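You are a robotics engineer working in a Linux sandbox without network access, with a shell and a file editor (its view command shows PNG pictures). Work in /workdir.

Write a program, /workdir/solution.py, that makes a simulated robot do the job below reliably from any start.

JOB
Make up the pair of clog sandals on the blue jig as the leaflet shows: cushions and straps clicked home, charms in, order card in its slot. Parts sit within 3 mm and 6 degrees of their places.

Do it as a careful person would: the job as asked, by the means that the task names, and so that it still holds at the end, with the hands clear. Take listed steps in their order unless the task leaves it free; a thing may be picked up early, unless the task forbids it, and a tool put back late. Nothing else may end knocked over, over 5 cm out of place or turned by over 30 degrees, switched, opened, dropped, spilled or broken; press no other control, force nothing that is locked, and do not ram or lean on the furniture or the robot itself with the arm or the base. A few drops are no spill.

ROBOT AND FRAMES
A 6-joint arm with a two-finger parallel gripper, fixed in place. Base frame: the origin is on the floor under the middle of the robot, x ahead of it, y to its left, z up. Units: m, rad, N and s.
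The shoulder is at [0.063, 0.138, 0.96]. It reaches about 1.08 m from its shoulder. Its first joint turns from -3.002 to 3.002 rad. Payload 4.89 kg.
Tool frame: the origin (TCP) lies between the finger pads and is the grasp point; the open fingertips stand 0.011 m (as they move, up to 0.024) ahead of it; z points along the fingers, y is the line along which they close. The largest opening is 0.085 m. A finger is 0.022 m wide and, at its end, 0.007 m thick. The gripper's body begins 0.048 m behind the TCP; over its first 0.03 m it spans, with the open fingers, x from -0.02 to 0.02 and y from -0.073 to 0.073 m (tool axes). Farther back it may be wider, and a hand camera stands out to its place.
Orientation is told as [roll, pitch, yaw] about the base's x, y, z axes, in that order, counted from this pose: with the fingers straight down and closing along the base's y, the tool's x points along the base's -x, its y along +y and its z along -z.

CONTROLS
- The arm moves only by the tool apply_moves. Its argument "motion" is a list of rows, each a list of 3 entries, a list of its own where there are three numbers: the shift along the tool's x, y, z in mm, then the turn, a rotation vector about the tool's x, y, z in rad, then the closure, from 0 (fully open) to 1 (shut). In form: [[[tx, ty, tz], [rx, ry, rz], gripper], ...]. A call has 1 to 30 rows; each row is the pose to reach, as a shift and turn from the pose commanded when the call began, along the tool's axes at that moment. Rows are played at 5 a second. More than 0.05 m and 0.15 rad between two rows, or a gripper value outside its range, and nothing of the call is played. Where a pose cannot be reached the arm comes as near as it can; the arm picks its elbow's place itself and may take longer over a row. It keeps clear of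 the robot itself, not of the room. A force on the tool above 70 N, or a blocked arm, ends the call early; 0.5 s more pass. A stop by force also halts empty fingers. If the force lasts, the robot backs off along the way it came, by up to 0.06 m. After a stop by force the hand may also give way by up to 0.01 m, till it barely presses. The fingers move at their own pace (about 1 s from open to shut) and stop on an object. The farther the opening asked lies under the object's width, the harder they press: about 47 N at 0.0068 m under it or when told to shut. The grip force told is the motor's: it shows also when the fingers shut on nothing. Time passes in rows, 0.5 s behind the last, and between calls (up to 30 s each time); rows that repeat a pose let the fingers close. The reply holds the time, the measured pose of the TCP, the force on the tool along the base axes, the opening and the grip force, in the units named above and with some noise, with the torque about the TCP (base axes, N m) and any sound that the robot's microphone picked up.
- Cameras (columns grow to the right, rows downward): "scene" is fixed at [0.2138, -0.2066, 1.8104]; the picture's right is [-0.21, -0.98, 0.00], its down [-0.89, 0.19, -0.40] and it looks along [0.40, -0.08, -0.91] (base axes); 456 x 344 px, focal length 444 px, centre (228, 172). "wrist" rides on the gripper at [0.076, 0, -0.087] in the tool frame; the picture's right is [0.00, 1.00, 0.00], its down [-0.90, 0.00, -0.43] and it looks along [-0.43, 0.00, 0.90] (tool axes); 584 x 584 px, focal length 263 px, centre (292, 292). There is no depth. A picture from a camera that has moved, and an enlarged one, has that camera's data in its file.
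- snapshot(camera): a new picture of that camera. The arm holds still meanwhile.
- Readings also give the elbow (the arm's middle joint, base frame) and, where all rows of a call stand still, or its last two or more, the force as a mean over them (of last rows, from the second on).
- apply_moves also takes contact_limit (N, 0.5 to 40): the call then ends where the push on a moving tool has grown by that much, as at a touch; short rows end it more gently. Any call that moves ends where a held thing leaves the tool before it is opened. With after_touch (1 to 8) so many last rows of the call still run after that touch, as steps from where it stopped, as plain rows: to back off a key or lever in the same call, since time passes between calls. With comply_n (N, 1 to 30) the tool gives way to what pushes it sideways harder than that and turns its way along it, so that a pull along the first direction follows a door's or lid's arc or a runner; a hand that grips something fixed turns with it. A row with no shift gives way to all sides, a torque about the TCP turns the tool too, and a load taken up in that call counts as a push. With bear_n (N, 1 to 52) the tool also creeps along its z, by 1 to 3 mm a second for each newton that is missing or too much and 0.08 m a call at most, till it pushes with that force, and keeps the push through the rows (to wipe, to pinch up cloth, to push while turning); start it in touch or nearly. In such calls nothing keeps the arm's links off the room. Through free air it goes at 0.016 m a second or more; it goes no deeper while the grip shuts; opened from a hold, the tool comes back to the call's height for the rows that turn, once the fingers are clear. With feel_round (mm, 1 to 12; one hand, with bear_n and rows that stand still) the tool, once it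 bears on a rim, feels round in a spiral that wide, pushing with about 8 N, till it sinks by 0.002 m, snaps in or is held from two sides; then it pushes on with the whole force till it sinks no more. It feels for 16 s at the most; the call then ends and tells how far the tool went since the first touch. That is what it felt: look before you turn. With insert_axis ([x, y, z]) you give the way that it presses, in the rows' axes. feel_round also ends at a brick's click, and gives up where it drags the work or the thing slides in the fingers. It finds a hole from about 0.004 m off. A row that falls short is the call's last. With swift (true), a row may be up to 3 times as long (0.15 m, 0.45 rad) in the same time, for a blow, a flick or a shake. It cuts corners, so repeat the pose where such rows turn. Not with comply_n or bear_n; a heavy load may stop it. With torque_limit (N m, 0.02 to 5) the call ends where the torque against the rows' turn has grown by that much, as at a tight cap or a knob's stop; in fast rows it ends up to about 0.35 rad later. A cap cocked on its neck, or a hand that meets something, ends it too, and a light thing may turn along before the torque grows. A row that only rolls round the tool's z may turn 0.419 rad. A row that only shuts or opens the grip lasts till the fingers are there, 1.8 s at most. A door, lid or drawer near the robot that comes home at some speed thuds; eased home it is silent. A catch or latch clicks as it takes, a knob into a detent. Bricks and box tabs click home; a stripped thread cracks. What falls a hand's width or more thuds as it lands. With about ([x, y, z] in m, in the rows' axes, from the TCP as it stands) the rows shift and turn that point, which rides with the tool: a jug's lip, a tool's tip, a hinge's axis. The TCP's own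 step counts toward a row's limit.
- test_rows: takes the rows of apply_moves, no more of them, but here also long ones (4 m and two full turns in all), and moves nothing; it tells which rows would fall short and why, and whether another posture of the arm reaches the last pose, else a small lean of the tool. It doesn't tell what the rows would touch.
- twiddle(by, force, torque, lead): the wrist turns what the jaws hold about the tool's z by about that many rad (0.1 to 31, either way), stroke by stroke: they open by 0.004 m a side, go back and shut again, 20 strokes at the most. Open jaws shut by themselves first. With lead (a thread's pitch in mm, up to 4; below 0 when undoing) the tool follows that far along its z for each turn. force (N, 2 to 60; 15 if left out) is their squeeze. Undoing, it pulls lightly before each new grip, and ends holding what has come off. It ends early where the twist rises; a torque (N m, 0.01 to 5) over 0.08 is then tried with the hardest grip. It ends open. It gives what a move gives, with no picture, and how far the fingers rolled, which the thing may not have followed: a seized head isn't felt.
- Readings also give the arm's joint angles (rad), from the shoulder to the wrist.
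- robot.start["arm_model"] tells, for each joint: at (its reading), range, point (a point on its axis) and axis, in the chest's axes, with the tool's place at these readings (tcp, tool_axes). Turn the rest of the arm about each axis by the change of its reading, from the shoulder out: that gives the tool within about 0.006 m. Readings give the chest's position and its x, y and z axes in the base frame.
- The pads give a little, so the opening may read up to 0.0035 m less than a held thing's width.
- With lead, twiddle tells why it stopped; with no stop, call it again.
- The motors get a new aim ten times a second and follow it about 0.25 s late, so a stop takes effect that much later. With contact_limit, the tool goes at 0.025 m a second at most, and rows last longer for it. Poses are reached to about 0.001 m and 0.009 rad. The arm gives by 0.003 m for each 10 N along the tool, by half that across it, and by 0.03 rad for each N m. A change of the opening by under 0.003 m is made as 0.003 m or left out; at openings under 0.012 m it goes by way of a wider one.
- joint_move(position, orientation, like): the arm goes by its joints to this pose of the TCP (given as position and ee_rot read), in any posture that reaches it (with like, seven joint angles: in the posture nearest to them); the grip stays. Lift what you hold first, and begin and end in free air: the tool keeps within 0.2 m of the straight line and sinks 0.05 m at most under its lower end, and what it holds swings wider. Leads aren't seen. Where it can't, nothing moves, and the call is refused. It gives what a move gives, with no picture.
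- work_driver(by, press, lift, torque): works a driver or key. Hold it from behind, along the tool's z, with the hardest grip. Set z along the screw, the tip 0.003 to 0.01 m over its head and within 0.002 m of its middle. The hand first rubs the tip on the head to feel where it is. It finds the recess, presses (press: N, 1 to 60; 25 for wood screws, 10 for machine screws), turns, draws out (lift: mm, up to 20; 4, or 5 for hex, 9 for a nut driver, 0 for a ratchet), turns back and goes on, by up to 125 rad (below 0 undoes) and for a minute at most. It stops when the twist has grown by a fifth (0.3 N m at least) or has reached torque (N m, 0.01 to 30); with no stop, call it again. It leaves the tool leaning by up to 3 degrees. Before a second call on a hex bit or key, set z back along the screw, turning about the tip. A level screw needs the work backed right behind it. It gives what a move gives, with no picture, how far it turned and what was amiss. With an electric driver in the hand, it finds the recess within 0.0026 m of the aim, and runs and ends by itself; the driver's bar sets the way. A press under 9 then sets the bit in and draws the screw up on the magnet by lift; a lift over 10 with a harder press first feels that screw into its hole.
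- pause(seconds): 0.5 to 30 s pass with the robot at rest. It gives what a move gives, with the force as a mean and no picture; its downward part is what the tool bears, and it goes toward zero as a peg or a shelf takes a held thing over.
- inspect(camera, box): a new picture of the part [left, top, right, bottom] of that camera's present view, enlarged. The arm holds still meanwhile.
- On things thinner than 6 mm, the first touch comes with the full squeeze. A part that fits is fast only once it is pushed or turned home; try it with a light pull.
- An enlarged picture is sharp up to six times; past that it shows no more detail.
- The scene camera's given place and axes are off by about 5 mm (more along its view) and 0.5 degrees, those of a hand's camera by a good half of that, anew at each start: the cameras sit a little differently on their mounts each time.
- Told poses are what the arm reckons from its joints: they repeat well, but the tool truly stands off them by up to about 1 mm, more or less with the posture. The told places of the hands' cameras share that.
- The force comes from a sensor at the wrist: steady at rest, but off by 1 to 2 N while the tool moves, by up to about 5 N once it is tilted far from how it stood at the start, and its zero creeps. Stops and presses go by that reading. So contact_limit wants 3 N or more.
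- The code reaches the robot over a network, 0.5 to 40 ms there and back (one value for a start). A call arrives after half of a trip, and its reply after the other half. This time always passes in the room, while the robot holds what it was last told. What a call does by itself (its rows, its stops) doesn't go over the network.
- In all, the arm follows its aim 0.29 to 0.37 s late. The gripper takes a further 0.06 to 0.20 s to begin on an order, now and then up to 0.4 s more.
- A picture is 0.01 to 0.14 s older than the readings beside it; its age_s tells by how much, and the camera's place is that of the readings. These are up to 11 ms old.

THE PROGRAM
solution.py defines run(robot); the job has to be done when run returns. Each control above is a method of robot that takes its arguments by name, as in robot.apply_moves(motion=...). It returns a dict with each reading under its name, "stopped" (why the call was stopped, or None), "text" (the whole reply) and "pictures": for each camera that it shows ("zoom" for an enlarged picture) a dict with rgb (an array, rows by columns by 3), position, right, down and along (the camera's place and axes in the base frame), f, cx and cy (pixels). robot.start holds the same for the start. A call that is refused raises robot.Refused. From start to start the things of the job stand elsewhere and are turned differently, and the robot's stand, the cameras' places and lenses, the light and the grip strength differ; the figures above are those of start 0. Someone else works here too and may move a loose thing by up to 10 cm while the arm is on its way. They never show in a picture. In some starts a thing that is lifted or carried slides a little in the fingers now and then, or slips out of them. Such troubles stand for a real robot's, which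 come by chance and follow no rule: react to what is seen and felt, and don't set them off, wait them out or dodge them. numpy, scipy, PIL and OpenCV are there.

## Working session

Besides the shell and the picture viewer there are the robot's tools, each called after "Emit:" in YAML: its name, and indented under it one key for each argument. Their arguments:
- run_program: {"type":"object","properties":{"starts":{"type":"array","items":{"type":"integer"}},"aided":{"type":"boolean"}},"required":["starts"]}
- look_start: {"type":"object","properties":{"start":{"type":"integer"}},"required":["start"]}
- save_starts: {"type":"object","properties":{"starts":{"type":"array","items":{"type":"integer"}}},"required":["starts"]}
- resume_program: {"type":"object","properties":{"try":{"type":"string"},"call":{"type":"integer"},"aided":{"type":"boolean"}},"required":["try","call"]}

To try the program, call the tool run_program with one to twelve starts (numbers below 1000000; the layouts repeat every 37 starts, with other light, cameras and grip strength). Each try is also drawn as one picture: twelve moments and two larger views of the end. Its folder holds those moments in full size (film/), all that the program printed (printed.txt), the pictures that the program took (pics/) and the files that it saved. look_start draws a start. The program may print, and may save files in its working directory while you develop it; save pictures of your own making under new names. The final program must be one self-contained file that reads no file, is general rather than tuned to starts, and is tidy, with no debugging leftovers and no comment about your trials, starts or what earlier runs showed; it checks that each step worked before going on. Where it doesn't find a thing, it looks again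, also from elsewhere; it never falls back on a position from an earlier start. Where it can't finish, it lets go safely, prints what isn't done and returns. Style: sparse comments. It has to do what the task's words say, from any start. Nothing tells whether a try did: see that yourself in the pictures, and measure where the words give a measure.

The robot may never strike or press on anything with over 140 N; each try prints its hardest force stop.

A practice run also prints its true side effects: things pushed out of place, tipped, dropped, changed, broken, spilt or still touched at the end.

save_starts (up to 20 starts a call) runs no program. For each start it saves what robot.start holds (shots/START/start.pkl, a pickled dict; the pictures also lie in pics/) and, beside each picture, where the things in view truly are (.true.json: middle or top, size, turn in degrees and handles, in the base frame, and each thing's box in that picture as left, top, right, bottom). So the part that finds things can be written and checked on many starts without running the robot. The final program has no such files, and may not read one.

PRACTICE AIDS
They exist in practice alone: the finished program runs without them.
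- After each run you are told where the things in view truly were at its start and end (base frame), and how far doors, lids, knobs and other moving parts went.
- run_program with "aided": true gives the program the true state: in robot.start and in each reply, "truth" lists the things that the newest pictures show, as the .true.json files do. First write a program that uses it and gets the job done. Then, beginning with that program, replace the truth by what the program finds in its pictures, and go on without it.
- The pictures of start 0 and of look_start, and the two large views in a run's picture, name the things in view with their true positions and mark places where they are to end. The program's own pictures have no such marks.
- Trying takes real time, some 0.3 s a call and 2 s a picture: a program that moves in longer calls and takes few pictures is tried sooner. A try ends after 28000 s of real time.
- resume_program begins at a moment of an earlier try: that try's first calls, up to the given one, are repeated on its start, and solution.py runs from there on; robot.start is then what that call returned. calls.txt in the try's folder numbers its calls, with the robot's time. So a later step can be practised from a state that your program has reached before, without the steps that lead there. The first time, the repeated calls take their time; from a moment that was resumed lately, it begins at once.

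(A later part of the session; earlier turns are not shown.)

```bash
cd /workdir && cat dev/job.py
```

```text
from bench import *
from contextlib import suppress

CHARM_TURNS = range(0, 360, 45)
STRAP_SEAT = 12.0


class Step:
    """One part to fit. Its seat is given on the part of an earlier step; it engages `entry` above the seat,
    may be let go `slack` above it, and may stand at any of the turns."""

    def __init__(self, name, kind, base, seat, entry, slack, turns=(0,), clicks=False):
        self.name, self.kind, self.base, self.seat = name, kind, base, pose(seat)
        self.entry, self.slack, self.turns, self.clicks = entry, slack, turns, clicks
        self.on_pins = base is not None and base.kind is TIP
        self.thing, self.above, self.turned, self.tries = None, [], 0, 0

    def place(self, turned=None):
        """A sole has some play on its pins, and is set straight along the jig."""
        T = self.base.thing.T @ self.seat
        if self.kind.large:
            T = pose(T[:3, 3], self.base.base.thing.T[:3, :3])
        return T @ spin(EZ, self.turned if turned is None else turned)


def leaflet_steps():
    jig = Step('jig', JIG_KIND, None, (0, 0, 0), 0, 0)
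    jig.thing, rounds = Thing(JIG_KIND, np.eye(4)), []
    for side, word, sole_kind in ((1, 'left', LEFT_SOLE), (-1, 'right', RIGHT_SOLE)):
        tip = Step(f'{word} heel tip', TIP, jig, (POCKET_X, side * POCKET_Y, JIG_TOP), 4, 1.5)
        heel = Step(f'{word} heel', HEEL, tip, (0, 0, 8), 37, 6)
        sole = Step(f'{word} sole', sole_kind, tip, (0, 0, 0), 21, 0)
        cushion = Step(f'{word} cushion', CUSHION, sole, (0, 0, 40), 5, 1.5, (0, 180), True)
        toe, instep = (Step(f'{word} {kind.name}', kind, sole, (x, -side * y, STRAP_SEAT), 10, 4, (0, 180), True)
                       for kind, (x, y, _) in ((TOE_STRAP, TOE_SLOTS), (INSTEP_STRAP, INSTEP_SLOTS)))
        daisies = [Step(f'{word} daisy {n}', DAISY, toe, (0, y, 31.4), 8, 4, CHARM_TURNS) for n, y in ((1, 13.5), (2, -13.5))]
        stud = Step(f'{word} stud', STUD, instep, (0, 0, 41.4), 8, 4, CHARM_TURNS)
        tip.above, heel.above, sole.above = [heel], [sole], [cushion]
        rounds.append([[tip], [heel], [sole], [cushion], [toe], [instep], daisies, [stud]])
    card = Step('order card', CARD, jig, (CARD_X, 0, 18), 11, 4)
    return [step for left, right in zip(*rounds) for step in left + right] + [card]


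def misplacement(kind, A, B):
    """How far a part's middle lies from where it should, and by how many degrees it is turned."""
    turned = angle(A[:3, 2], B[:3, 2]) if kind.small else np.degrees(np.linalg.norm(offset(A, B)[3:]))
    return np.linalg.norm(apply(A, kind.middle) - apply(B, kind.middle)), turned


class Job(Bench):
    def __init__(self, robot):
        super().__init__(robot)
        self.steps = leaflet_steps()
        self.held = self.source = self.focus = None
        STATE['job'] = self  #dbg

    def plan(self, thing, step=None):
        """A grip that takes the part to the step's seat, or else to a better place on the board."""
        kind, plan = thing.kind, None
        costs, gaps = pick_costs(self.space, kind, thing.T)
        if step:
            plan = best_place(self.space, kind, costs, gaps, [step.place(turned) for turned in step.turns], step.slack)
        if plan is None and np.isfinite(costs).any():
            plans = (best_place(self.space, kind, costs, gaps, places, 1.0, True) for places in self.stages(kind, thing.T))
            plan = next(filter(None, plans), None)
        if plan:  #dbg
            log('plan', 'staged' if plan.staged else 'direct', 'cost', plan.cost, 'w', plan.width, 'gap', plan.gap, 'short', plan.short, 'slants', slant(thing.T @ plan.grip), slant(plan.place @ plan.grip), 'place', plan.place)  #dbg
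        return plan

    def pick(self, thing, plan):
        hand, scene, kind = self.hand, self.scene, thing.kind
        opened = opening_for(plan.width, plan.gap)
        self.map_room()
        self.travel(backed(thing.T @ plan.grip, BACK_OFF), opened)
        view, others = scene.weigh(hand.look(thing.points(), 8)), scene.neighbours(kind, thing.T)
        T = refine(kind.shape, thing.T, [view], (2.5, 1.5, 1), np.array([0.8, 0.8, 0.3, 0.01, 0.01, 0.03]), others=others).T
        score = scene.judge(kind, T, [view], scene.fixed[2:] + others)
        keep('hover', [view], [Thing(kind, T, score)])  #dbg
        log('hover', score, offset(thing.T, T)[:3], offset(thing.T, T)[3:] * 57.3)  #dbg
        if score < 0.4:
            raise Trouble(f'the {kind.name} has moved')
        thing.T = T
        stopped = hand.play(hand.line(T @ plan.grip, 5) + [T @ plan.grip], contact_limit=6)
        if stopped and np.linalg.norm(offset(hand.T, T @ plan.grip)[:3]) < 2:
            stopped = hand.move(pose(0.8 * EZ) @ hand.aim)
        if stopped:
            hand.arm.shunned.append(T @ plan.grip)
        else:
            hand.grip(max(plan.width - (5 if kind is CUSHION else 9), 0))
        log('gripped', hand.width, 'of', plan.width, 'force', hand.reply['grasp_force'], hand.force, stopped, offset(T @ plan.grip, hand.T)[:3])  #dbg
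        if stopped or not hand.holds() or not -4 < hand.width - plan.width < 3:
            hand.grip(opened)
            hand.move(backed(hand.aim, BACK_OFF), 10)
            raise Trouble(f'the fingers did not get hold of the {kind.name}')
        self.held, self.source = Thing(kind, inv(hand.T) @ T), T
        self.held.T[1, 3] = inv(plan.grip)[1, 3]
        scene.loose.remove(thing)
        self.map_room()
        check(hand.move(pose((45 if kind is HEEL else 25) * EZ) @ hand.aim, 8))

    def see_held(self):
        """Put right the held part's pose in the tool's frame."""
        hand, held, kind = self.hand, self.held, self.held.kind
        if not hand.holds():
            raise Trouble(f'the {kind.name} has slipped out')
        view = self.scene.weigh(hand.look(apply(hand.T, held.points()), 10))
        local, pivot, shape = view.seen_from(view.tool), (finger_reach(hand.width) - 10) * EZ, kind.shape
        if kind is CUSHION:
            across = np.abs(held.T[1, :2])
            shape = cushion_shape(1 + (hand.width / (across @ [50.4, 41.8]) - 1) * (1.2 * across - 0.2) * across.max())
        lever = np.linalg.norm(held.T[:3, 3] - pivot)

        def fit(T, shift, tilt):
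            spread = np.array([shift, 0.3 + 0.02 * lever, shift, 0.02, tilt, 0.02])
            return refine(shape, T, [local], (2.5, 1.5, 1, 0.6), spread, 400)

        def gain(other):
            """A slide along the line of sight hardly shows, so it needs more proof."""
            along = abs((other.T - held.T)[:3, 3] @ unit(held.T[:3, 3] - local.T[:3, 3]))
            return other.score - 0.04 - 0.015 * min(along, 5)

        best = fit(held.T, 0.8, 0.03)
        first = best.score  #dbg
        if best.score < 0.85:
            slid = [fit(T, 1.5, 0.05) for T in slips(shape, held.T, local, pivot)]
            best = max((other for other in slid if gain(other) > best.score), key=gain, default=best)
        log('in hand', first, best.score, offset(held.T, best.T)[:3], offset(held.T, best.T)[3:] * 57.3)  #dbg
        keep('in hand', [view], [Thing(kind, view.tool @ best.T, best.score)])  #dbg
        held.T, held.score = best.T, best.score

    def carry(self, place, height):
        """Bring the held part to that height over a place, however it has slid in the fingers."""
        hand = self.hand
        for _ in range(3):
            above = pose(height * EZ) @ place
            T = above @ inv(self.held.T)
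            if not hand.arm.links(T, 1)[0]:
                raise Trouble(f'the {self.held.kind.name} is held too awkwardly')
            if np.linalg.norm(offset(hand.aim, T)[:2]) < 30 and np.linalg.norm(offset(hand.aim, T)[3:]) < 0.5:
                check(hand.move(T, 10))
            else:
                self.travel(T, load=apply(self.held.T, self.held.kind.dust))
            self.see_held()
            shift, turned = misplacement(self.held.kind, hand.T @ self.held.T, above)
            if shift < 4 and turned < 4:
                break

    def refit(self, thing, views, hiding=(), doubt=1.0):
        """Fit a part that stands level at a known height. Returns how well it shows."""
        others = self.scene.neighbours(thing.kind, thing.T) + list(hiding)
        spread = np.array([doubt, doubt, 0.01, 1e-4, 1e-4, doubt / thing.kind.size])
        fit = refine(thing.kind.shape, thing.T, views, (2.5 * doubt, 1.5, 1, 0.6), spread, 600, others)
        log('refit', thing.kind.name, fit.score, fit.seen, offset(thing.T, fit.T)[:2], offset(thing.T, fit.T)[5] * 57.3, '->', fit.T[:2, 3], rotvec(fit.T)[2] * 57.3)  #dbg
        keep('refit', views, [Thing(thing.kind, fit.T, fit.score)])  #dbg
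        if fit.score > 0.45:
            thing.T = fit.T
        return fit.score

    def see_seat(self, step):
        if not step.kind.large:
            around = apply(step.place(), level(circle(step.kind.size / 2 + 12, n=8), step.entry * (step.kind is not HEEL)))
            views = [self.hand.look(around)]
            if step.base.kind is JIG_KIND:
                views.append(self.hand.look(step.base.thing.points(), 5))
            self.refit(step.base.thing, views, [(step.kind.shape, views[0].tool @ self.held.T)])

    def lower(self, step, feel):
        """Bring the held part down into its seat, feeling round for it if told to. Returns whether it went in."""
        hand = self.hand
        seated = step.place() @ inv(self.held.T)
        short = max(0, 1.2 - self.space.clearance(seated[None], hand.width, opening_for(hand.width, 3), leeway=1)[0])
        if short > step.slack + 1.5:
            raise Trouble(f'the {step.kind.name} is held too awkwardly')
        near = pose((step.entry + 2.5) * EZ) @ seated
        if hand.move(pose(3 * EZ) @ near, 5, contact_limit=5) or hand.land(near, self.held.T[:3, 3]):
            return False
        rest = max(short, float(step.clicks))
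        goal = pose((short - 1 if short > 1 else -4) * EZ) @ seated

        def is_in():
            log('   lowered', offset(seated, hand.T)[:3], 'short', short, hand.force, (hand.reply['stopped'] or '')[:60])  #dbg
            return hand.holds() and hand.T[2, 3] - seated[2, 3] < rest + min(2.5, (step.entry - 2 - rest) / 2)

        for limit in (5, 6 if step.kind is CARD or step.on_pins else 12):
            hand.move(pose((goal[2, 3] - hand.aim[2, 3]) * EZ) @ hand.aim, 1 if step.kind is CARD else 2, contact_limit=limit)
            if is_in():
                return True
        if step.kind is CUSHION:
            return hand.holds()
        if feel and hand.holds():
            hand.play([hand.aim] * 3, bear_n=9, feel_round=3, insert_axis=(-hand.aim[2, :3]).tolist())
            log('   felt', hand.reply['stopped'])  #dbg
            return is_in()
        return False

    def let_go(self, back):
        hand = self.hand
        hand.grip(opening_for(hand.width, 3.5))
        self.held = None
        check(hand.move(back @ hand.aim, 10))

    def insert(self, step, plan):
        hand, kind, clicks = self.hand, step.kind, self.hand.clicks
        step.turned += np.degrees(rotvec(inv(step.place()) @ plan.place)[2])
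        for attempt in range(4):
            self.carry(step.place(), step.entry + (14 if attempt else 22))
            self.see_seat(step)
            if self.lower(step, attempt > 0 and not step.on_pins):
                break
            check(hand.move(pose(8 * EZ) @ hand.aim, 4))
        else:
            raise Trouble(f'the {kind.name} does not go in')
        thing = Thing(kind, step.place())
        self.scene.loose.append(thing)
        self.let_go(pose(40 * EZ))
        self.confirm(step, thing, clicks)

    def press(self, thing, force, spot=(0, 0)):
        """Press on a part's top with the shut fingertips, up to that force or till it clicks."""
        hand, clicks = self.hand, self.hand.clicks
        top = apply(thing.T, [*spot, thing.kind.shape.vertices[:, 2].max()])
        rolls = np.radians(np.arange(-150, 151, 15))
        poses = np.array([hand.arm.with_roll(top + (finger_reach(0) + 8) * EZ, -EZ, roll) for roll in rolls])
        self.map_room(thing)
        cost = np.abs(rolls - hand.arm.roll(hand.aim)) + 10 * np.maximum(14 - self.space.clearance(poses, 0, 0), 0)
        self.map_room()
        self.travel(pose(15 * EZ) @ poses[cost.argmin()], 0)
        check(hand.move(poses[cost.argmin()], 8))
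        zero = hand.force
        hand.move(pose(-14 * EZ) @ hand.aim, 2, contact_limit=4)
        log('   touch', hand.T[2, 3] - finger_reach(0) - top[2])  #dbg
        for _ in range(16):
            push = hand.force - zero
            if hand.clicks > clicks or push[2] > force or hand.T[2, 3] < top[2] + finger_reach(0) - 7:
                break
            # The arm yields slantwise; giving way to the sideways force keeps the jig from being dragged.
            if hand.play([pose(np.r_[0.35 * push[:2], -3]) @ hand.aim]):
                break
            log('   press', hand.T[:3, 3] - top - finger_reach(0) * EZ, hand.force - zero, hand.clicks - clicks)  #dbg
        check(hand.move(pose((35 + hand.T[2, 3] - hand.aim[2, 3]) * EZ) @ hand.aim, 8))

    def sits(self, step, thing):
        """Whether the part is seen at its place; a doubt is settled from several sides."""
        kind, place = thing.kind, step.place()
        thing.T = place
        score = self.refit(thing, [self.hand.look(thing.points(), 8)])
        shift, turned = misplacement(kind, thing.T, place)
        if score > 0.65 and shift < 1.4 + kind.large and turned < 3:
            return True
        views, others = self.close_ups(thing), self.scene.neighbours(kind, thing.T)
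        fit = refine(kind.shape, place, views, (5, 3, 2, 1.2, 0.8), np.array([3, 3, 3, 0.1, 0.1, 0.1]), 300, self.scene.fixed[2:] + others)
        thing.T = fit.T
        if not kind.large:
            self.refit(step.base.thing, views, doubt=1.5)
        shift, turned = misplacement(kind, thing.T, step.place())
        keep('sits', views, [Thing(kind, fit.T, fit.score)])  #dbg
        log('sits?', fit.score, shift, turned, offset(step.place(), fit.T)[:3])  #dbg
        upright = kind.small or kind is CARD or step.clicks or angle(fit.T[:3, 2], EZ) < 2
        if fit.score > 0.55 and shift < 2.3 + kind.large / 2 and turned < 5.5 and upright:
            thing.T = pose(np.r_[fit.T[:2, 3], place[2, 3]], tipped(fit.T[:3, :3], EZ))
            return True
        return False

    def confirm(self, step, thing, clicks):
        """See that the part sits, press it home where it needs that, and count it as fitted."""
        hand, kind = self.hand, step.kind
        self.focus = thing.middle
        if not self.sits(step, thing) and not (step.clicks and hand.clicks > clicks):
            lean = offset(step.place(), thing.T)
            if kind is CARD or np.linalg.norm(lean[:2]) > 2 or not 0 < lean[2] < step.entry - 1.5:
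                raise Trouble(f'the {kind.name} does not sit in its place')
            self.press(thing, 8)
            if not self.sits(step, thing):
                raise Trouble(f'the {kind.name} does not sit in its place')
        if step.clicks:
            ends = [(12, 0), (-12, 0)] if kind is CUSHION else [(0, 17), (0, -17)]
            for spot in [(0, 0)] + ends:
                if hand.clicks == clicks:
                    self.press(thing, 55, spot)
            if hand.clicks == clicks:
                raise Trouble(f'the {kind.name} does not click')
        self.scene.loose.remove(thing)
        step.thing = thing
        self.scene.set_fitted(self.scene.fitted + [thing])
        self.map_room()
        if kind is HEEL:
            self.refit(step.base.thing, [hand.look(step.base.thing.points(), 8)])

    def recheck(self, steps):
        """Look again at those of the fitted parts that nothing holds down; one that is out of place counts as loose again."""
        for step in steps[::-1]:
            thing = step.thing
            if thing and not step.clicks and not any(other.thing for other in step.above):
                self.gaze(thing.middle, thing.kind.size / 2 + 8, 330 if thing.kind.large else 170, (25, 35, 15))
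                if not self.sits(step, thing):
                    log('UNDONE', step.name)  #dbg
                    step.thing = None
                    self.scene.set_fitted([other for other in self.scene.fitted if other is not thing])
                    self.scene.loose.append(thing)
                    self.map_room()

    def set_down(self, place):
        hand, kind = self.hand, self.held.kind
        self.carry(place, 25)
        down = place @ inv(self.held.T)
        hand.move(pose(-3 * EZ) @ down, 2, contact_limit=3.5)
        log('set down', offset(down, hand.T)[:3])  #dbg
        thing = Thing(kind, hand.T @ self.held.T)
        self.scene.loose.append(thing)
        self.focus = thing.middle
        self.let_go(pose(25 * EZ) if abs(thing.T[2, 2]) > 0.9 else pose(-BACK_OFF * hand.aim[:3, 2]))
        self.map_room()

    def clear_round(self, thing):
        """Move aside a loose part that keeps the fingers from this one."""
        near = [other for other in self.scene.loose if other is not thing and other.kind is not CARD
                and np.linalg.norm(other.middle - thing.middle) < (other.kind.size + thing.kind.size) / 2 + 70]
        near.sort(key=lambda other: np.linalg.norm(other.points() - thing.middle, axis=1).min())
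        for blockers in [[other] for other in near] + [near]:
            self.map_room(thing, *blockers)
            if blockers and self.plan(thing):
                for other in blockers:
                    self.focus = other.middle
                    self.examine(other)
                    self.map_room(other)
                    plan = self.plan(other)
                    if plan:
                        self.pick(other, plan)
                        return self.set_down(plan.place)
        raise Trouble(f'the {thing.kind.name} cannot be taken')

    def attempt(self, step):
        things = [thing for thing in self.scene.loose if thing.kind is step.kind]
        if not things:
            self.focus = None
            return self.survey(NEAR_SIDES + ELSEWHERE)
        things.sort(key=lambda thing: np.linalg.norm(thing.middle - step.place()[:3, 3]))
        for thing in things:
            self.focus = thing.middle
            self.examine(thing)
            self.map_room(thing)
            plan = self.plan(thing, step)
            if plan:
                self.pick(thing, plan)
                return self.set_down(plan.place) if plan.staged else self.insert(step, plan)
        self.clear_round(things[0])

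    def put_back(self):
        """Set the held part down where it lay, or where else its hold allows."""
        hand, held = self.hand, self.held
        hand.move(pose(30 * EZ) @ hand.aim, 6)
        self.map_room()
        places = np.array([self.source] + [place for group in self.stages(held.kind, self.source) for place in group])
        room = self.space.clearance(places @ inv(held.T), hand.width, opening_for(hand.width, 3.5), leeway=0.5)
        self.set_down(places[np.minimum(room, -2).argmax()])

    def recover(self):
        """Empty the hand, and see afresh how things lie where the trouble was."""
        hand = self.hand
        hand.rest(1.0)
        spot = apply(hand.T, self.held.middle) if self.held else self.focus
        if self.held and hand.holds():
            self.put_back()
        elif self.held:
            self.focus, self.held = spot, None
        hand.move(pose(25 * EZ) @ hand.aim, 10)
        if self.focus is not None:
            self.map_room()
            self.look_round(self.focus)
            self.recheck([step for step in self.steps if step.thing and np.linalg.norm((step.thing.middle - spot)[:2]) < 80])

    def undone(self):
        return [step for step in self.steps if step.thing is None]

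    def assemble(self):
        troubled, checked = False, False
        while self.undone() or not checked:
            step = (self.undone() or self.steps[-1:])[0]
            step.tries += 1
            if step.tries > 20:
                raise Trouble(f'the {step.name} could not be fitted')
            try:
                if troubled:
                    self.recover()
                    troubled = False
                elif step.thing:
                    self.recheck(self.steps)
                    checked = True
                else:
                    log('==', step.name, step.tries)  #dbg
                    checked = False
                    self.attempt(step)
            except Trouble as trouble:
                log('TROUBLE', trouble)  #dbg
                troubled = True

    def withdraw(self):
        """Leave the hand empty and clear of the work."""
        hand = self.hand
        if self.held and hand.holds():
            with suppress(Trouble):
                self.put_back()
        if self.held and hand.holds():
            hand.move(pose((TABLE - hand.aim[2, 3]) * EZ) @ hand.aim, 4, contact_limit=4)
            hand.grip(opening_for(hand.width, 3.5))
        hand.move(pose(30 * EZ) @ hand.aim, 10)
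        if self.space:
            self.travel(HOME, FULL_OPEN)


def run(robot):
    job = Job(robot)
    try:
        job.get_bearings()
        job.survey(NEAR_SIDES)
        job.assemble()
    except Exception as trouble:
        print('Stopped:', trouble)
        import traceback; traceback.print_exc(file=sys.stdout)  #dbg
    with suppress(Trouble):
        job.withdraw()
    names = ', '.join(step.name for step in job.undone())
    print(f'Not done: {names}' if names else 'The sandals are made up.')
```

```bash
cd /workdir && cat dev/bench.py dev/parts.py
```

```text
from survey import *

HOME = pose([0, 0, 260], DOWNWARD)
NEAR_SIDES = [(x, side * y) for side in (1, -1) for x, y in ((-90, 240), (-90, 410), (120, 410), (120, 240))[::side]]
ELSEWHERE = [(100, 0), (-110, 0), (-80, -560), (150, -560), (300, -360), (300, 360)]


class Bench:
    """Gets about over the bench and keeps track of what lies on it."""

    def __init__(self, robot):
        self.hand, self.scene, self.space = Hand(robot), Scene(), None

    def map_room(self, *without):
        self.space = Space(self.scene, self.hand.arm, [thing for thing in self.scene.loose if thing not in without])

    def raised(self, T, height):
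        T = pose(np.r_[T[:2, 3], max(T[2, 3], height)], T[:3, :3])
        inward = unit((self.hand.arm.shoulder - T[:3, 3]) * [1, 1, 0])
        for _ in range(15):
            if self.hand.arm.links(T, 0.8)[0]:
                break
            T = pose(8 * inward) @ T
        return T

    def route(self, A, B, widths, load):
        hand = self.hand
        for height in range(60, 421, 20):
            up, over = self.raised(A, height), self.raised(B, height)
            middle = hand.sweep(up, over)
            if self.space.path_clear([up] + middle, widths, load, 8):
                rise = hand.line(up, start=A) if np.linalg.norm(offset(A, up)) > 1 else []
                fall = hand.line(B, start=over) if np.linalg.norm(offset(B, over)) > 1 else []
                return rise + middle + fall
        return None

    def travel(self, T, width=None, load=None):
        """Go to T through free air."""
        hand = self.hand
        widths = (hand.width, hand.width if width is None else width)
        path = self.route(hand.aim, T, widths, load)
        if path is None:
            home = hand.arm.with_roll(HOME[:3, 3], -EZ, hand.arm.roll(hand.aim) / 2 + hand.arm.roll(T) / 2)
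            legs = self.route(hand.aim, home, widths, load), self.route(home, T, widths, load)
            if None in legs:
                raise Trouble('there is no free way')
            path = legs[0] + legs[1]
        check(hand.play(path + [T], width))
        hand.aim = hand.T

    def gaze(self, point, radius, distance, slants, earlier=(), must=None, hidden_by=None):
        """A picture of that spot from a free place, as far round as may be from the earlier ones."""
        hand, poses, sights = self.hand, [], []
        for off in np.radians(slants):
            for around in np.radians(np.arange(0, 360, 30) if off else [0]):
                axis = turn(EZ * around) @ EY
                sight = turn(axis * off) @ -EZ
                for share in (0.35, 0.7, 1.0) if off else (0,):
                    for yaw in np.radians(np.arange(0, 360, 30)):
                        R = turn(axis * off * share) @ turn(EZ * yaw) @ DOWNWARD
                        poses.append(pose(point - distance * sight - R @ hand.mount[:3, 3], R))
                        sights.append((*sight, off))
        poses, sights = np.array(poses), np.array(sights)
        q = np.einsum('ni,nij->nj', sights[:, :3], (poses @ hand.mount)[:, :3, :3])
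        across, down = np.degrees(np.arctan2(q[:, 0], q[:, 2])), np.degrees(np.arctan2(q[:, 1], q[:, 2]))
        half = np.degrees(np.arctan((must or radius) / distance))
        cost = np.abs(down + 17) / 40 + np.abs(across) / 40 + np.abs(sights[:, 3] - np.radians(slants[0])) * 5
        cost += 0.5 * np.max([down + half - 8, half - down - 47, np.abs(across) + half - 47, 0 * down], 0)
        cost += np.abs(hand.arm.roll(poses) - hand.arm.roll(hand.aim)) / 3
        cost += np.linalg.norm(poses[:, :3, 3] - hand.aim[:3, 3], axis=1) / 600
        for view in earlier:
            apart = np.degrees(np.arccos(np.clip(sights[:, :3] @ unit(point - view.T[:3, 3]), -1, 1)))
            cost += np.maximum(65 - apart, 0) / 12
        if hidden_by is not None:
            rays = point - sights[:, None, :3] * np.arange(3, 120, 3)[:, None]
            cost += 3 * (rays[..., 2] < height_at(hidden_by, rays)).any(1)
        cost[self.space.clearance(poses, 0, FULL_OPEN, 20) <= 20] = np.inf
        if np.isinf(cost.min()):
            raise Trouble('there is no place to look from')
        self.travel(poses[cost.argmin()], FULL_OPEN)
        return self.scene.weigh(hand.look(point + np.r_[level(circle(radius, n=8), 0), [EZ * min(radius, 45)]], 3))

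    def get_bearings(self):
        """Find the jig, the camera's true mount and the leaflet; the jig gives the work frame."""
        hand, scene = self.hand, self.scene
        for _ in range(3):
            jig = find_jig(hand)
            if jig is not None:
                hand.set_frame(jig)
                jig, misfit = calibrate(hand)
                hand.set_frame(jig)
                log('jig', inv(hand.base), misfit, 'mount', inv(MOUNT) @ hand.mount)  #dbg
                if misfit < 0.8:
                    break
        else:
            raise Trouble('the jig was not found')
        for y in (0, 60, -60):
            T = pose([0, y, 300], turn(-EY * 0.8) @ DOWNWARD)
            check(hand.play(hand.sweep(hand.aim, T) + [T]))
            leaflet = find_leaflet(hand.look())
            if leaflet is not None:
                scene.fix(LEAFLET, leaflet)
                break
        else:
            raise Trouble('the leaflet was not found')
        T = pose([76, 0, 290], DOWNWARD)
        check(hand.play(hand.sweep(hand.aim, T) + [T]))
        scene.learn_light([hand.look()])
        self.map_room()

    def survey(self, spots):
        views = [self.gaze(np.array([x, y, 0.0]), 200, 390, (0, 10, 20, 30, 40), must=150) for x, y in spots]
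        self.scene.review(views)
        self.map_room()
        keep('survey', views, self.scene.loose)  #dbg
        log('missing', [(k.name, self.scene.missing(k)) for k in KINDS if self.scene.missing(k)], 'least', min([(round(t.score, 2), t.kind.name) for t in self.scene.loose] or [0]))  #dbg

    def look_round(self, point, radius=140):
        views = []
        for _ in range(2):
            views.append(self.gaze(np.r_[point[:2], 0], radius + 40, 2.7 * radius, (15, 25, 35), views, radius))
        self.scene.review(views)
        self.map_room()
        keep('round', views, self.scene.loose)  #dbg
        log('missing', [(k.name, self.scene.missing(k)) for k in KINDS if self.scene.missing(k)])  #dbg

    def close_ups(self, thing):
        kind, views = thing.kind, []
        self.map_room(thing)
        hidden_by = self.space.heights
        self.map_room()
        distance, slants = (330, (20, 30, 40)) if kind.large else (165, (45, 35, 25, 12)) if kind.small else (195, (33, 43, 23, 10))
        for _ in range(3 if kind.small else 2):
            radius = kind.size / 2 + (15 if kind.large else 28)
            views.append(self.gaze(thing.middle, radius, distance, slants, views, kind.size / 2, hidden_by))
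        return views

    def examine(self, thing):
        """Look closely at a loose part and put its pose right."""
        scene, kind = self.scene, thing.kind
        views = self.close_ups(thing)
        scene.loose.remove(thing)
        found = scene.settle(kind, thing.T, views)
        if kind.small or found.score < SURE:
            for view in views[:2]:
                other = scene.identify(kind, view, view.project(thing.middle), 8 * view.scale(thing.middle), views)
                found = max(found, other, key=lambda t: t.score)
        keep('examine', views, [found])  #dbg
        log('examined', kind.name, found.score, found.T, 'tilt', angle(found.T[:3, 2], EZ), 'moved', found.middle - thing.middle)  #dbg
        if found.score < 0.5:
            scene.phantoms.append(thing)
            raise Trouble(f'the {kind.name} is not where it was seen')
        thing.T, thing.score = found.T, found.score
        scene.loose.append(thing)

    def free_spots(self, kind):
        """Up to three roomy places on the board, the nearer the better."""
        heights, shoulder, spots = self.space.heights, self.hand.arm.shoulder, []
        flat = cv2.distanceTransform(np.uint8(np.abs(heights) < 0.5), cv2.DIST_L2, 3)
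        free = cv2.distanceTransform(np.uint8(heights < 0.5), cv2.DIST_L2, 3)
        x, y = np.indices(heights.shape) + MAP_CORNER[:, None, None]
        score = np.minimum(np.minimum(free, 75), flat + 67 - kind.size / 2) - 0.03 * np.hypot(x - shoulder[0], y - shoulder[1])
        score[flat < min(kind.size / 2, 60) + 5] = -np.inf
        while len(spots) < 3 and np.isfinite(score.max()):
            i = np.unravel_index(score.argmax(), score.shape)
            spots.append(np.array([x[i], y[i], 0]))
            score[np.hypot(x - x[i], y - y[i]) < 90] = -np.inf
        return spots

    def stages(self, kind, T):
        """Ways to set a part down on the board, grouped by stance, the handiest stance first."""
        tilt, spots = angle(T[:3, 2], EZ), self.free_spots(kind)
        if kind.small:
            ups = np.array(charm_ups(45, 82, tilt)[:3 if tilt > 120 else 2 if tilt > 60 else 1])
            ups = ups @ turn(EZ * np.arctan2(T[2, 1], T[2, 0])).T
        else:
            ups = [EZ] + [EX, -EX] * int(tilt > 150) + [R[2] for R in kind.stances(T[:3, :3]) if R[2, 2] < 0.9]
        for up in ups:
            places = []
            for spot in spots:
                for yaw in range(0, 360, 30):
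                    R = turn(EZ * np.radians(yaw)) @ tipped(np.eye(3), up)
                    place = self.scene.rest(kind, pose(spot - R @ kind.middle, R))
                    if np.abs(height_at(self.space.roomy, apply(place, kind.dust))).max() < 0.5:
                        places.append(place)
            yield places
from models import *


def leaning(axis, degrees, count):
    """Directions at that angle from the axis, evenly round it."""
    across = unit(np.cross(axis, [0.0, 1.0, 0.0] if abs(axis[1]) < 0.9 else EX))
    return [turn(axis * 2 * np.pi * i / count) @ turn(across * np.radians(degrees)) @ axis for i in range(count)]


def tipped(R, up):
    """R turned the shortest way so that its own direction `up` points up."""
    axis = np.cross(R @ up, EZ)
    return turn(unit(axis if np.linalg.norm(axis) > 1e-6 else EX) * np.radians(angle(R @ up, EZ))) @ R


class Kind:
    """A kind of part: its shape, the paints that betray it, and the ways up in which it can lie on a flat top."""

    def __init__(self, name, shape, count, paints, ups, lean=0):
        self.name, self.shape, self.count, self.paints, self.ups = name, shape, count, paints, unit(ups)
        low, high = shape.vertices.min(0), shape.vertices.max(0)
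        self.middle, self.size = (low + high) / 2, np.linalg.norm(high - low)
        self.small, self.large = self.size < 40, self.size > 150
        self.dust = shape.dust(2 if self.small else 6 if self.large else 3)
        self.telling = (YELLOW, GOLD) if self.small else paints[:1]
        self.least = 8 if self.small else 2000 if self.large else 60
        self.reaches = (2.5, 1.5, 1) if self.small else (12, 8, 5, 3, 2, 1.2) if self.large else (5, 3, 2, 1.2)
        yaws = 12 if self.small else 90 if self.large else 30
        ups = list(self.ups) + (leaning(self.ups[0], lean, 4) if lean else [])
        self.lies = [turn(EZ * 2 * np.pi * i / yaws) @ tipped(np.eye(3), up) for up in ups for i in range(yaws)]

    def stances(self, R):
        """The ways of lying on a flat top that come near this orientation."""
        ups = self.ups
        if self.small:
            ups = ups @ turn(-EZ * np.arctan2(R[2, 1], R[2, 0]))
        elif self.name.endswith('strap'):
            ups = np.r_[ups, [-EX]]
        return [tipped(R, up) for up in ups if angle(R @ up, EZ) < 38]


def charm_ups(*tilts):
    return [turn(EY * np.radians(tilt)) @ EZ for tilt in tilts]


TIP = Kind('heel tip', tip_shape(), 2, (BLACK, STEEL), [EZ, -EX, (0, 1, -0.65), (0, -1, -0.65)], 15)
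HEEL = Kind('heel', heel_shape(), 2, (BROWN,), [EZ, -EX, EY], 15)
LEFT_SOLE = Kind('left sole', sole_shape(1), 1, (TAN,), [EZ])
RIGHT_SOLE = Kind('right sole', sole_shape(-1), 1, (TAN,), [EZ])
CUSHION = Kind('cushion', cushion_shape(), 2, (CREAM,), [EZ], 20)
TOE_STRAP = Kind('toe strap', strap_shape(TOE_ARCH, 15, 9.7, (-13.5, 13.5), RED), 2, (RED, BLACK), [EX, EZ, -EZ], 18)
INSTEP_STRAP = Kind('instep strap', strap_shape(INSTEP_ARCH, 12, 7.65, (0,), LEATHER), 2, (LEATHER, BLACK), [EX, EZ, -EZ], 18)
DAISY = Kind('daisy', daisy_shape(), 4, (WHITE, YELLOW, GOLD), charm_ups(0, 43, 90, 160, 180))
STUD = Kind('stud', stud_shape(), 2, (GOLD,), charm_ups(0, 48, 90, 160, 180))
CARD = Kind('order card', card_shape(), 1, (KHAKI,), [EX])
JIG_KIND = Kind('jig', jig_shape(True), 1, (BLUE,), [EZ])
KINDS = [LEFT_SOLE, RIGHT_SOLE, TOE_STRAP, TIP, CUSHION, HEEL, INSTEP_STRAP, CARD, DAISY, STUD]
```

```bash
cd /workdir && cat dev/plan.py dev/arm.py
```

```text
from arm import *
from functools import cache


def lattice(xs, ys, zs):
    return np.stack(np.meshgrid(xs, ys, zs), -1).reshape(-1, 3).astype(float)


def patch(x=(0, 0), y=(0, 0), z=(0, 0)):
    return lattice(*(np.linspace(a, b, int(np.clip(b - a + 1, 1, 12))) for a, b in (x, y, z)))


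def pinches(kind):
    """Where a part can be held: closing line, width, the faces that the pads can touch, and a cost."""
    if kind is TIP:
        return [(EX, 30, patch(z=(12, 43)), 0), (EY, 54.8, patch(x=(6, 26), z=(0, 8)), 0.6)]
    if kind is HEEL:
        return [(EY, 54.8, patch(x=(4, 26), z=(0, 16)), 0), (EX, 58.5, patch(y=(-6, 6), z=(0, 16)), 0.4),
                (EZ, 16, patch((-20, 22), (-18, 18), (8, 8)), 1)]
    if kind.large:
        side = 1 if kind is LEFT_SOLE else -1
        return [(unit([-0.06 * side, 1, 0]), 56.5, patch((56, 76), (4.5 * side,) * 2, (15, 30)), 0)]
    if kind is CUSHION:
        return [(EY, 41.8, patch(x=(-7, 7), z=(0, 7)), 0), (EX, 50.4, patch(y=(-4, 4), z=(0, 7)), 0.4),
                (EZ, 9, patch((-20, 20), (-16, 16), (4.5, 4.5)), 1)]
    if kind in (TOE_STRAP, INSTEP_STRAP):
        half, top, bulge = (15, 39.4, 26.7) if kind is TOE_STRAP else (12, 49.4, 33.5)
        return [(EX, 2 * half, patch(y=(-10, 10), z=(top - 3, top)), 0), (EY, 82, patch((-half, half), z=(bulge,) * 2), 0.6),
                (EZ, 3, patch((-half, half), (-10, 10), (top - 1.5,) * 2), 1), (EY, 59.2, patch(x=(-7, 7), z=(0, 7)), 1)]
    if kind.small:
        width, top = (21.6, 15) if kind is DAISY else (18, 16)
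        return [(turn(EZ * a) @ EY, width, patch(z=(8, top)), 0) for a in np.arange(8) * np.pi / 8]
    return [(EX, 1.6, patch(y=(-10, 10), z=(24, 45)), 0)]


class Grips:
    """All the ways of holding a kind of part: tool poses in the part's frame, with widths and costs."""

    def __init__(self, kind):
        poses, widths, costs = [], [], []
        for axis, width, faces, cost in pinches(kind):
            tip, centre, found = finger_reach(width), faces.mean(0), []
            first = EZ if abs(axis[2]) < 0.5 else EX
            shifts = lattice([-8, -4, 0, 4, 8], [0], np.arange(-12, 20, 1.5))
            for a in np.radians(np.arange(0, 360, 7.5)):
                z = turn(axis * a) @ first
                R = np.c_[np.cross(axis, z), axis, z]
                touch, body = ((p - centre) @ R - shifts[:, None] for p in (faces, kind.dust))
                inset = np.stack([6.3 - np.abs(touch[..., 0]), -4.7 - touch[..., 2]])
                depth = 4.7 + np.maximum(inset.min(0), 0) - np.linalg.norm(np.minimum(inset, 0), axis=0)
                cover = np.clip(np.minimum(depth, touch[..., 2] + 34) / 3, 0, 1).mean(1)
                x, y, ahead = np.abs(body[..., 0]), np.abs(body[..., 1]), body[..., 2]
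                struck = (y > width / 2 + 1.8) & (x < 12) & (ahead < 1.5) & (y < width / 2 + 22)
                struck |= (ahead < -35) & (x < 22) & (y > width / 2 + 1.8) | (ahead + tip < -44) & (x < 45)
                for shift, share in zip(shifts[~struck.any(1)], cover[~struck.any(1)]):
                    found.append((pose(centre + R @ (shift - tip * EZ), R), share, abs(shift[0]) / 40 + max(shift[2] - 10, 0) / 60))
            best = max(share for _, share, _ in found)
            for G, share, extra in found:
                if share > 0.3 * best:
                    poses += [G, G @ spin(EZ, 180)]
                    widths += [width] * 2
                    costs += [cost + extra + 2 * (1 - share / best) ** 2] * 2
        self.poses, self.widths, self.costs = np.array(poses), np.array(widths), np.array(costs)


grips_of = cache(Grips)


@cache
def hand_points(shut, opened):
    """Points on the fingertips over their stroke, on the rest of the gripper with its camera, and on the wrist."""
    tips, body = [], []
    outline = [(-11, -18), (-11, -14), (-11, -10), (-11, -7), (-11, -4.7), (-9.6, -1.4), (-6.3, 0), (-2.1, 0)]
    outline = np.r_[outline, np.multiply(outline, [-1, 1])]
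    for width in {shut, opened}:
        h, tip = width / 2, finger_reach(width)
        for y in (h + 0.5, h + 3.3, h + 6.55):
            tips += [np.c_[outline[:, 0], np.full(len(outline), s * y), outline[:, 1] + tip] for s in (-1, 1)]
        tips.append(lattice([-8.5, -4, 0, 4, 8.5], [-h - 15, -h - 11, h + 11, h + 15], [tip - 12]))
    for ys, xs, z in (([h + 3, h + 12], [-10, 10], tip - 27), (h + np.array([3, 13, 23, 32]), [-16, 0, 16], tip - 40),
                      (np.linspace(5, 62 + 0.26 * h, 7), [-20, 0, 20], -52), (np.linspace(5, 62 + 0.26 * h, 7), [-20, 20], -66)):
        body.append(lattice(xs, np.r_[ys, np.negative(ys)], [z]))
    body += [level(circle(44, n=20), z) for z in (-80, -95, -110, -130)]
    body.append(lattice(np.linspace(52, 113, 6), [-21, -7, 7, 21], [-74, -100, -135]))
    wrist = [level(circle(48, n=10), z) for z in (-150, -180, -210)]
    return [np.concatenate(points) for points in (tips, body, wrist)]


class Space:
    """The room that the arm has, as height maps widened for the fingertips, the gripper and the wrist."""

    def __init__(self, scene, arm, things):
        self.arm, heights = arm, np.maximum(scene.ground, -120)
        for thing in things:
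            stamp(heights, thing.kind.shape, thing.T)
        self.heights = heights
        self.maps = [cv2.dilate(heights, cv2.getStructuringElement(cv2.MORPH_ELLIPSE, (5, 5))),
                     cv2.dilate(heights, np.ones((15, 15))) + 3, cv2.dilate(heights, np.ones((37, 37))) + 6]
        self.airway = np.maximum(self.maps[1], 46)
        self.roomy = cv2.dilate(heights, cv2.getStructuringElement(cv2.MORPH_ELLIPSE, (11, 11)))

    def over(self, heights, poses, points):
        spots = points @ poses[:, :3, :3].transpose(0, 2, 1) + poses[:, None, :3, 3]
        return (spots[..., 2] - height_at(heights, spots)).min(1)

    def clearance(self, poses, shut, opened, least=-np.inf, leeway=0.0):
        """How far each tool pose could sink before anything touches; -inf where it is out of reach."""
        ok, links = self.arm.links(poses, leeway)
        gap = np.where(ok, (links[..., 2] - 52 - height_at(self.maps[2], links)).min(1), -np.inf)
        for heights, points in zip(self.maps, hand_points(round(shut), round(opened))):
            live = np.nonzero(gap > least)[0]
            gap[live] = np.minimum(gap[live], self.over(heights, poses[live], points))
        return gap

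    def path_clear(self, path, widths, load, margin):
        poses = np.array(path)
        poses = np.concatenate([poses, (poses[1:] * 2 + poses[:-1]) / 3, (poses[1:] + poses[:-1] * 2) / 3])
        if self.clearance(poses, *widths, leeway=1).min() < margin:
            return False
        points = hand_points(*map(round, widths))[0]
        return self.over(self.airway, poses, points if load is None else np.r_[points, load]).min() >= margin


def opening_for(width, gap):
    return np.minimum(width + 2 * gap, FULL_OPEN)


def backed(poses, distance):
    return poses @ pose(-distance * EZ)


def slant(poses):
    return np.degrees(np.arccos(np.clip(-poses[..., 2, 2], -1, 1)))


BACK_OFF, STEEPEST = 45.0, 72.0


class Plan:
    def __init__(self, grip, width, gap, place, cost, staged):
        self.grip, self.width, self.gap, self.place, self.cost, self.staged = grip, width, gap, place, cost, staged


def pick_costs(space, kind, T):
    """For every grip, the cost of taking the part at T with it (inf where it can't) and the gap beside each finger."""
    grips = grips_of(kind)
    poses = T @ grips.poses
    costs, gaps = np.full(len(poses), np.inf), np.zeros(len(poses))
    usable = (slant(poses) < STEEPEST) & (np.abs(poses[:, 2, 1]) < 0.55)
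    for width in np.unique(grips.widths):
        for gap, extra in ((6, 0), (3, 0.5)):
            i = np.nonzero(usable & (grips.widths == width) & np.isinf(costs))[0]
            opened = opening_for(width, gap)
            for back in (0, 12, BACK_OFF):
                i = i[space.clearance(backed(poses[i], back), opened if back else width, opened, 1) > 1.2]
            i = i[space.arm.links(pose(25 * EZ) @ poses[i])[0]]
            snug = space.over(space.roomy, poses[i], hand_points(round(width), round(opened))[0])
            costs[i] = grips.costs[i] + extra + 0.6 * np.clip(1 - snug / 2.5, 0, 1) + (slant(poses[i]) / 60) ** 2 + 4 * poses[i, 2, 1] ** 2
            gaps[i] = gap
    return costs, gaps


def best_place(space, kind, costs, gaps, places, slack, staged=False):
    """The cheapest of those grips that can also bring the part to one of the places, or to within slack over it."""
    grips, best = grips_of(kind), None
    for place in places:
        i = np.nonzero(costs < (best.cost if best else np.inf))[0]
        i = i[slant(place @ grips.poses[i]) < STEEPEST]
        for width in np.unique(grips.widths[i]):
            k = i[grips.widths[i] == width]
            poses = place @ grips.poses[k]
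            short = np.maximum(1.2 - space.clearance(poses, width, opening_for(width, 3), -slack), 0)
            total = costs[k] + (slant(poses) / 50) ** 2 + 0.35 * np.minimum(short, 9) + 8 * poses[:, 2, 1] ** 2
            total += 0.3 * np.maximum(np.abs(space.arm.roll(poses)) - 2.5, 0) / 0.5
            total[(short > slack) | ~space.arm.links(pose(70 * EZ) @ poses)[0]] = np.inf
            j = total.argmin()
            if total[j] < (best.cost if best else np.inf):
                best = Plan(grips.poses[k[j]], width, gaps[k[j]], place, total[j], staged)
                best.short = short[j]  #dbg
    return best
from scene import *

DOWNWARD = np.diag([-1.0, 1.0, -1.0])
MOUNT = pose([76.32, 0, -86.75], np.array([[0, 1, 0], [-0.90259, 0, -0.43051], [-0.43051, 0, 0.90259]]).T)
FULL_OPEN = 85.2
ROLL_LIMIT, SWING_LIMIT = 2.98, 1.8


class Trouble(Exception):
    """Something went wrong; the step can be begun again."""


def check(stopped):
    if stopped:
        raise Trouble(stopped)


def finger_reach(width):
    """How far the fingertips stand ahead of the TCP at that opening."""
    return np.interp(width, [0, 10, 21, 32, 42, 53, 64, 75, 85.2], [24, 24.3, 24.1, 23.6, 22.6, 20.8, 18.2, 15, 11.2])


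def pads_shape(width):
    bend = np.radians(np.linspace(0, 90, 5))
    corner = np.c_[6.3 + 4.7 * np.cos(bend), 4.7 * np.sin(bend) - 4.7]
    x, z = np.r_[[(11, -37.4)], corner, corner[::-1] * [-1, 1], [(-11, -37.4)]].T
    shape = Shape()
    for side in (-1, 1):
        shape.loft([np.c_[x, np.full(len(x), side * (width / 2 + t)), z + finger_reach(width)] for t in (0, 6.55)], BLACK)
    return shape.done()


def linkage_shape(width):
    """The rest of the gripper, roughly, as far as it can hide things from the wrist camera."""
    shape, h, tip = Shape(), width / 2, finger_reach(width)
    for s in (-1, 1):
        shape.box(-8.5, 8.5, s * (h + 6.7), s * (h + 15), tip - 45, tip - 9)
        shape.box(-14, 14, s * (h + 1.5), s * (h + 34), tip - 75, tip - 37.6)
        shape.loft([level(rectangle(-20.5, 20.5, s * y - 8.5, s * y + 8.5), z) for y, z in ((13, -80), (h + 8, tip - 38))])
    return shape.box(-32, 32, -40, 40, -84, -64).done()


def picture_pose(picture):
    axes = np.array([picture['right'], picture['down'], picture['along']], float).T
    return pose(np.array(picture['position']) * 1000, Rotation.from_matrix(axes).as_matrix())


class Kinematics:
    """The arm in its elbow-up posture. All functions take poses in the work frame, one or many."""

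    UPPER, FORE, SIDE, WRIST, HAND = 425.0, 392.0, 134.0, 100.0, 242.0

    def __init__(self, start):
        self.shoulder = (np.array(start['chest position']) + start['arm_model']['point'][0]) * 1000
        self.left, self.shunned = EY, []

    def frame(self, tcp, z):
        centre = tcp - self.HAND * z
        d = centre - self.shoulder
        span = np.maximum(np.hypot(d[..., 0], d[..., 1]), self.SIDE + 1)
        swing = np.arctan2(d[..., 1], d[..., 0]) - np.arcsin(self.SIDE / span)
        left = np.stack([-np.sin(swing), np.cos(swing), 0 * swing], -1)
        return centre, left, unit(np.cross(left, z))

    def roll(self, T):
        back = self.frame(T[..., :3, 3], T[..., :3, 2])[2]
        return np.arctan2(-(back * T[..., :3, 1]).sum(-1), (back * T[..., :3, 0]).sum(-1))

    def with_roll(self, tcp, z, roll):
        z = unit(z)
        x = turn(z * roll) @ self.frame(tcp, z)[2]
        return pose(tcp, np.c_[x, np.cross(z, x), z])

    def links(self, T, leeway=0.0):
        """Whether the pose is in reach, and points along the wrist and forearm. Leeway 1 uses up half the margins."""
        z = T[..., :3, 2]
        centre, left, back = self.frame(T[..., :3, 3], z)
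        knuckle = centre + self.WRIST * back
        wrist = knuckle - self.SIDE * left
        span = np.linalg.norm(wrist - self.shoulder, axis=-1, keepdims=True)
        ahead = (wrist - self.shoulder) / span
        along = (span ** 2 + self.UPPER ** 2 - self.FORE ** 2) / (2 * span)
        elbow = self.shoulder + ahead * along + np.cross(ahead, left) * np.sqrt(np.maximum(self.UPPER ** 2 - along ** 2, 0))
        ok = (span[..., 0] < self.UPPER + self.FORE - 6 + 3 * leeway) & (span[..., 0] > 260 - 10 * leeway)
        ok &= (np.abs(self.roll(T)) < ROLL_LIMIT + 0.035 * leeway) & (np.abs((left * z).sum(-1)) < 0.93 + 0.02 * leeway)
        ok &= left @ self.left > np.cos(SWING_LIMIT + 0.025 * leeway)
        for P in self.shunned if not leeway else ():
            ok &= (np.linalg.norm(T[..., :3, 3] - P[:3, 3], axis=-1) > 40) | ((T[..., :3, :3] * P[:3, :3]).sum((-1, -2)) < 2.9)
        points = [centre + 70 * z, centre, centre - 20 * back, knuckle, knuckle + 25 * back, wrist, wrist - 20 * left]
        return ok, np.stack(points + [wrist + k * (elbow - wrist) for k in (0.2, 0.4)], -2)


class Hand:
    """Moves the tool and takes pictures. Poses are in millimetres, in the work frame."""

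    def __init__(self, robot):
        self.robot, self.arm = robot, Kinematics(robot.start)
        self.base, self.mount, self.told_error = np.eye(4), MOUNT, np.zeros(6)
        self.asked, self.clicks = FULL_OPEN, 0
        self.read(robot.start)
        self.aim = self.T

    def set_frame(self, T):
        """Make T, given in the present work frame, the new work frame."""
        self.base, self.T, self.aim = (inv(T) @ A for A in (self.base, self.T, self.aim))
        self.arm.shoulder, self.arm.left = apply(inv(T), self.arm.shoulder), self.arm.left @ T[:3, :3]
        self.told_error = (self.told_error.reshape(2, 3) @ T[:3, :3]).ravel()

    def read(self, reply):
        self.reply = reply
        R = Rotation.from_euler('xyz', reply['ee_rot']).as_matrix() @ DOWNWARD
        self.T = self.base @ pose(np.array(reply['position']) * 1000, R)
        self.force = self.base[:3, :3] @ reply.get('mean force', reply['ft_force'])
        self.width = reply['grip_width'] * 1000
        return self.listen(reply)

    def listen(self, reply):
        sounds = reply.get('text', '').partition('heard:')[2]
        self.clicks += 'snap' in sounds or 'click' in sounds
        return reply

    def play(self, poses, width=None, **options):
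        """Run through the poses. Returns why the robot stopped early, or None."""
        self.asked = self.asked if width is None else width
        closure = float(np.clip(1 - self.asked / FULL_OPEN, 0, 1))
        for i in range(0, len(poses), 30):
            chunk, back = poses[i:i + 30], inv(self.aim)
            rows = [[(back @ T)[:3, 3].tolist(), rotvec(back @ T).tolist(), closure] for T in chunk]
            try:
                reply = self.read(self.robot.apply_moves(motion=rows, **options))
            except self.robot.Refused as refusal:
                raise Trouble(f'a move was refused: {refusal}')
            short = np.linalg.norm(offset(self.T, chunk[-1]) * [1, 1, 1, 200, 200, 200]) > (3 if 'out of reach' in reply['text'] else 30)
            if short and not reply['stopped']:
                self.arm.shunned.append(poses[-1])
            if reply['stopped'] or short or 'bear_n' in options:
                self.aim = self.T
                return reply['stopped'] or ('the arm fell short' if short else None)
            self.aim = chunk[-1]
        return None

    def line(self, T, step=35.0, start=None):
        start = self.aim if start is None else start
        change = offset(start, T)
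        n = int(max(1, np.ceil(np.linalg.norm(change[:3]) / step), np.ceil(np.linalg.norm(change[3:]) / 0.12)))
        return [nudge(start, change * (i + 1) / n) for i in range(n)]

    def sweep(self, A, B, step=40.0):
        """Poses from A to B that keep the last joint within its range."""
        roll_a, roll_b = self.arm.roll(A), self.arm.roll(B)
        turned = abs(roll_b - roll_a) + np.radians(angle(A[:3, 2], B[:3, 2]))
        n = int(max(1, np.ceil(np.linalg.norm(B[:3, 3] - A[:3, 3]) / step), np.ceil(turned / 0.13)))
        while n < 200:
            path = [self.arm.with_roll(*(a + (b - a) * i / n for a, b in ((A[:3, 3], B[:3, 3]), (A[:3, 2], B[:3, 2]), (roll_a, roll_b))))
                    for i in range(n + 1)]
            if all(np.linalg.norm(offset(P, Q)[3:]) < 0.145 for P, Q in zip(path, path[1:])):
                return path[1:]
            n += 1 + n // 8
        raise Trouble('the wrist cannot turn that way')

    def land(self, T, point):
        """Bring a point of the tool's frame to just where it is at T.
        Small corrections drown in the joints' play, so each is made by a hop that moves them all."""
        out = unit((T[:3, 3] - self.arm.shoulder) * [1, 1, 0])
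        aside = out + np.cross(EZ, out) + EZ
        hop = nudge(T, np.r_[3 * aside + EZ, 0.012 * aside])
        for attempt in range(5):
            stopped = self.play([hop, hop, T, T])
            miss, twist = apply(self.T, point) - apply(T, point), offset(T, self.T)[3:]
            if stopped or (np.linalg.norm(miss[:2]) < 0.3 + 0.05 * attempt and np.linalg.norm(twist) < 0.009):
                break
            self.aim = nudge(self.aim, 0.6 * offset(T, self.T))
        log('   landed', attempt, miss, twist * 57.3)  #dbg
        return stopped

    def move(self, T, step=35.0, **options):
        return self.play(self.line(T, step), **options)

    def grip(self, width):
        return self.play([self.aim] * 2, width)

    def rest(self, seconds=0.5):
        return self.read(self.robot.pause(seconds=seconds))

    def holds(self):
        return self.width > self.asked + 0.9

    def look(self, points=None, margin=0.0):
        """A wrist picture, enlarged to the given points with that margin in millimetres."""
        if points is None:
            picture = self.listen(self.robot.snapshot(camera='wrist'))['pictures']['wrist']
        else:
            first = self.robot.start['pictures']['wrist']
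            size = first['rgb'].shape[0]
            q = apply(inv(self.T @ self.mount), np.reshape(points, (-1, 3)))
            depth = np.maximum(q[:, 2:], 20)
            pixels, pad = q[:, :2] / depth * first['f'] + [first['cx'], first['cy']], margin * first['f'] / depth
            low, high = np.clip((pixels - pad).min(0), 0, size), np.clip((pixels + pad).max(0), 0, size)
            side = int(np.clip((high - low).max(), size / 6 + 1, size))
            left, top = np.clip((low + high - side) / 2, 0, size - side).astype(int).tolist()
            picture = self.listen(self.robot.inspect(camera='wrist', box=[left, top, left + side, top + side]))['pictures']['zoom']
        told = self.base @ picture_pose(picture) @ inv(MOUNT)
        tool = nudge(told, -self.told_error)
        view = View(picture, tool @ self.mount)
        view.tool, view.told_error = tool, offset(self.T, told)
        view.width = self.width  #dbg
        view.blockers = [(pads_shape(self.width), tool), (linkage_shape(self.width), tool)]
        return view
```

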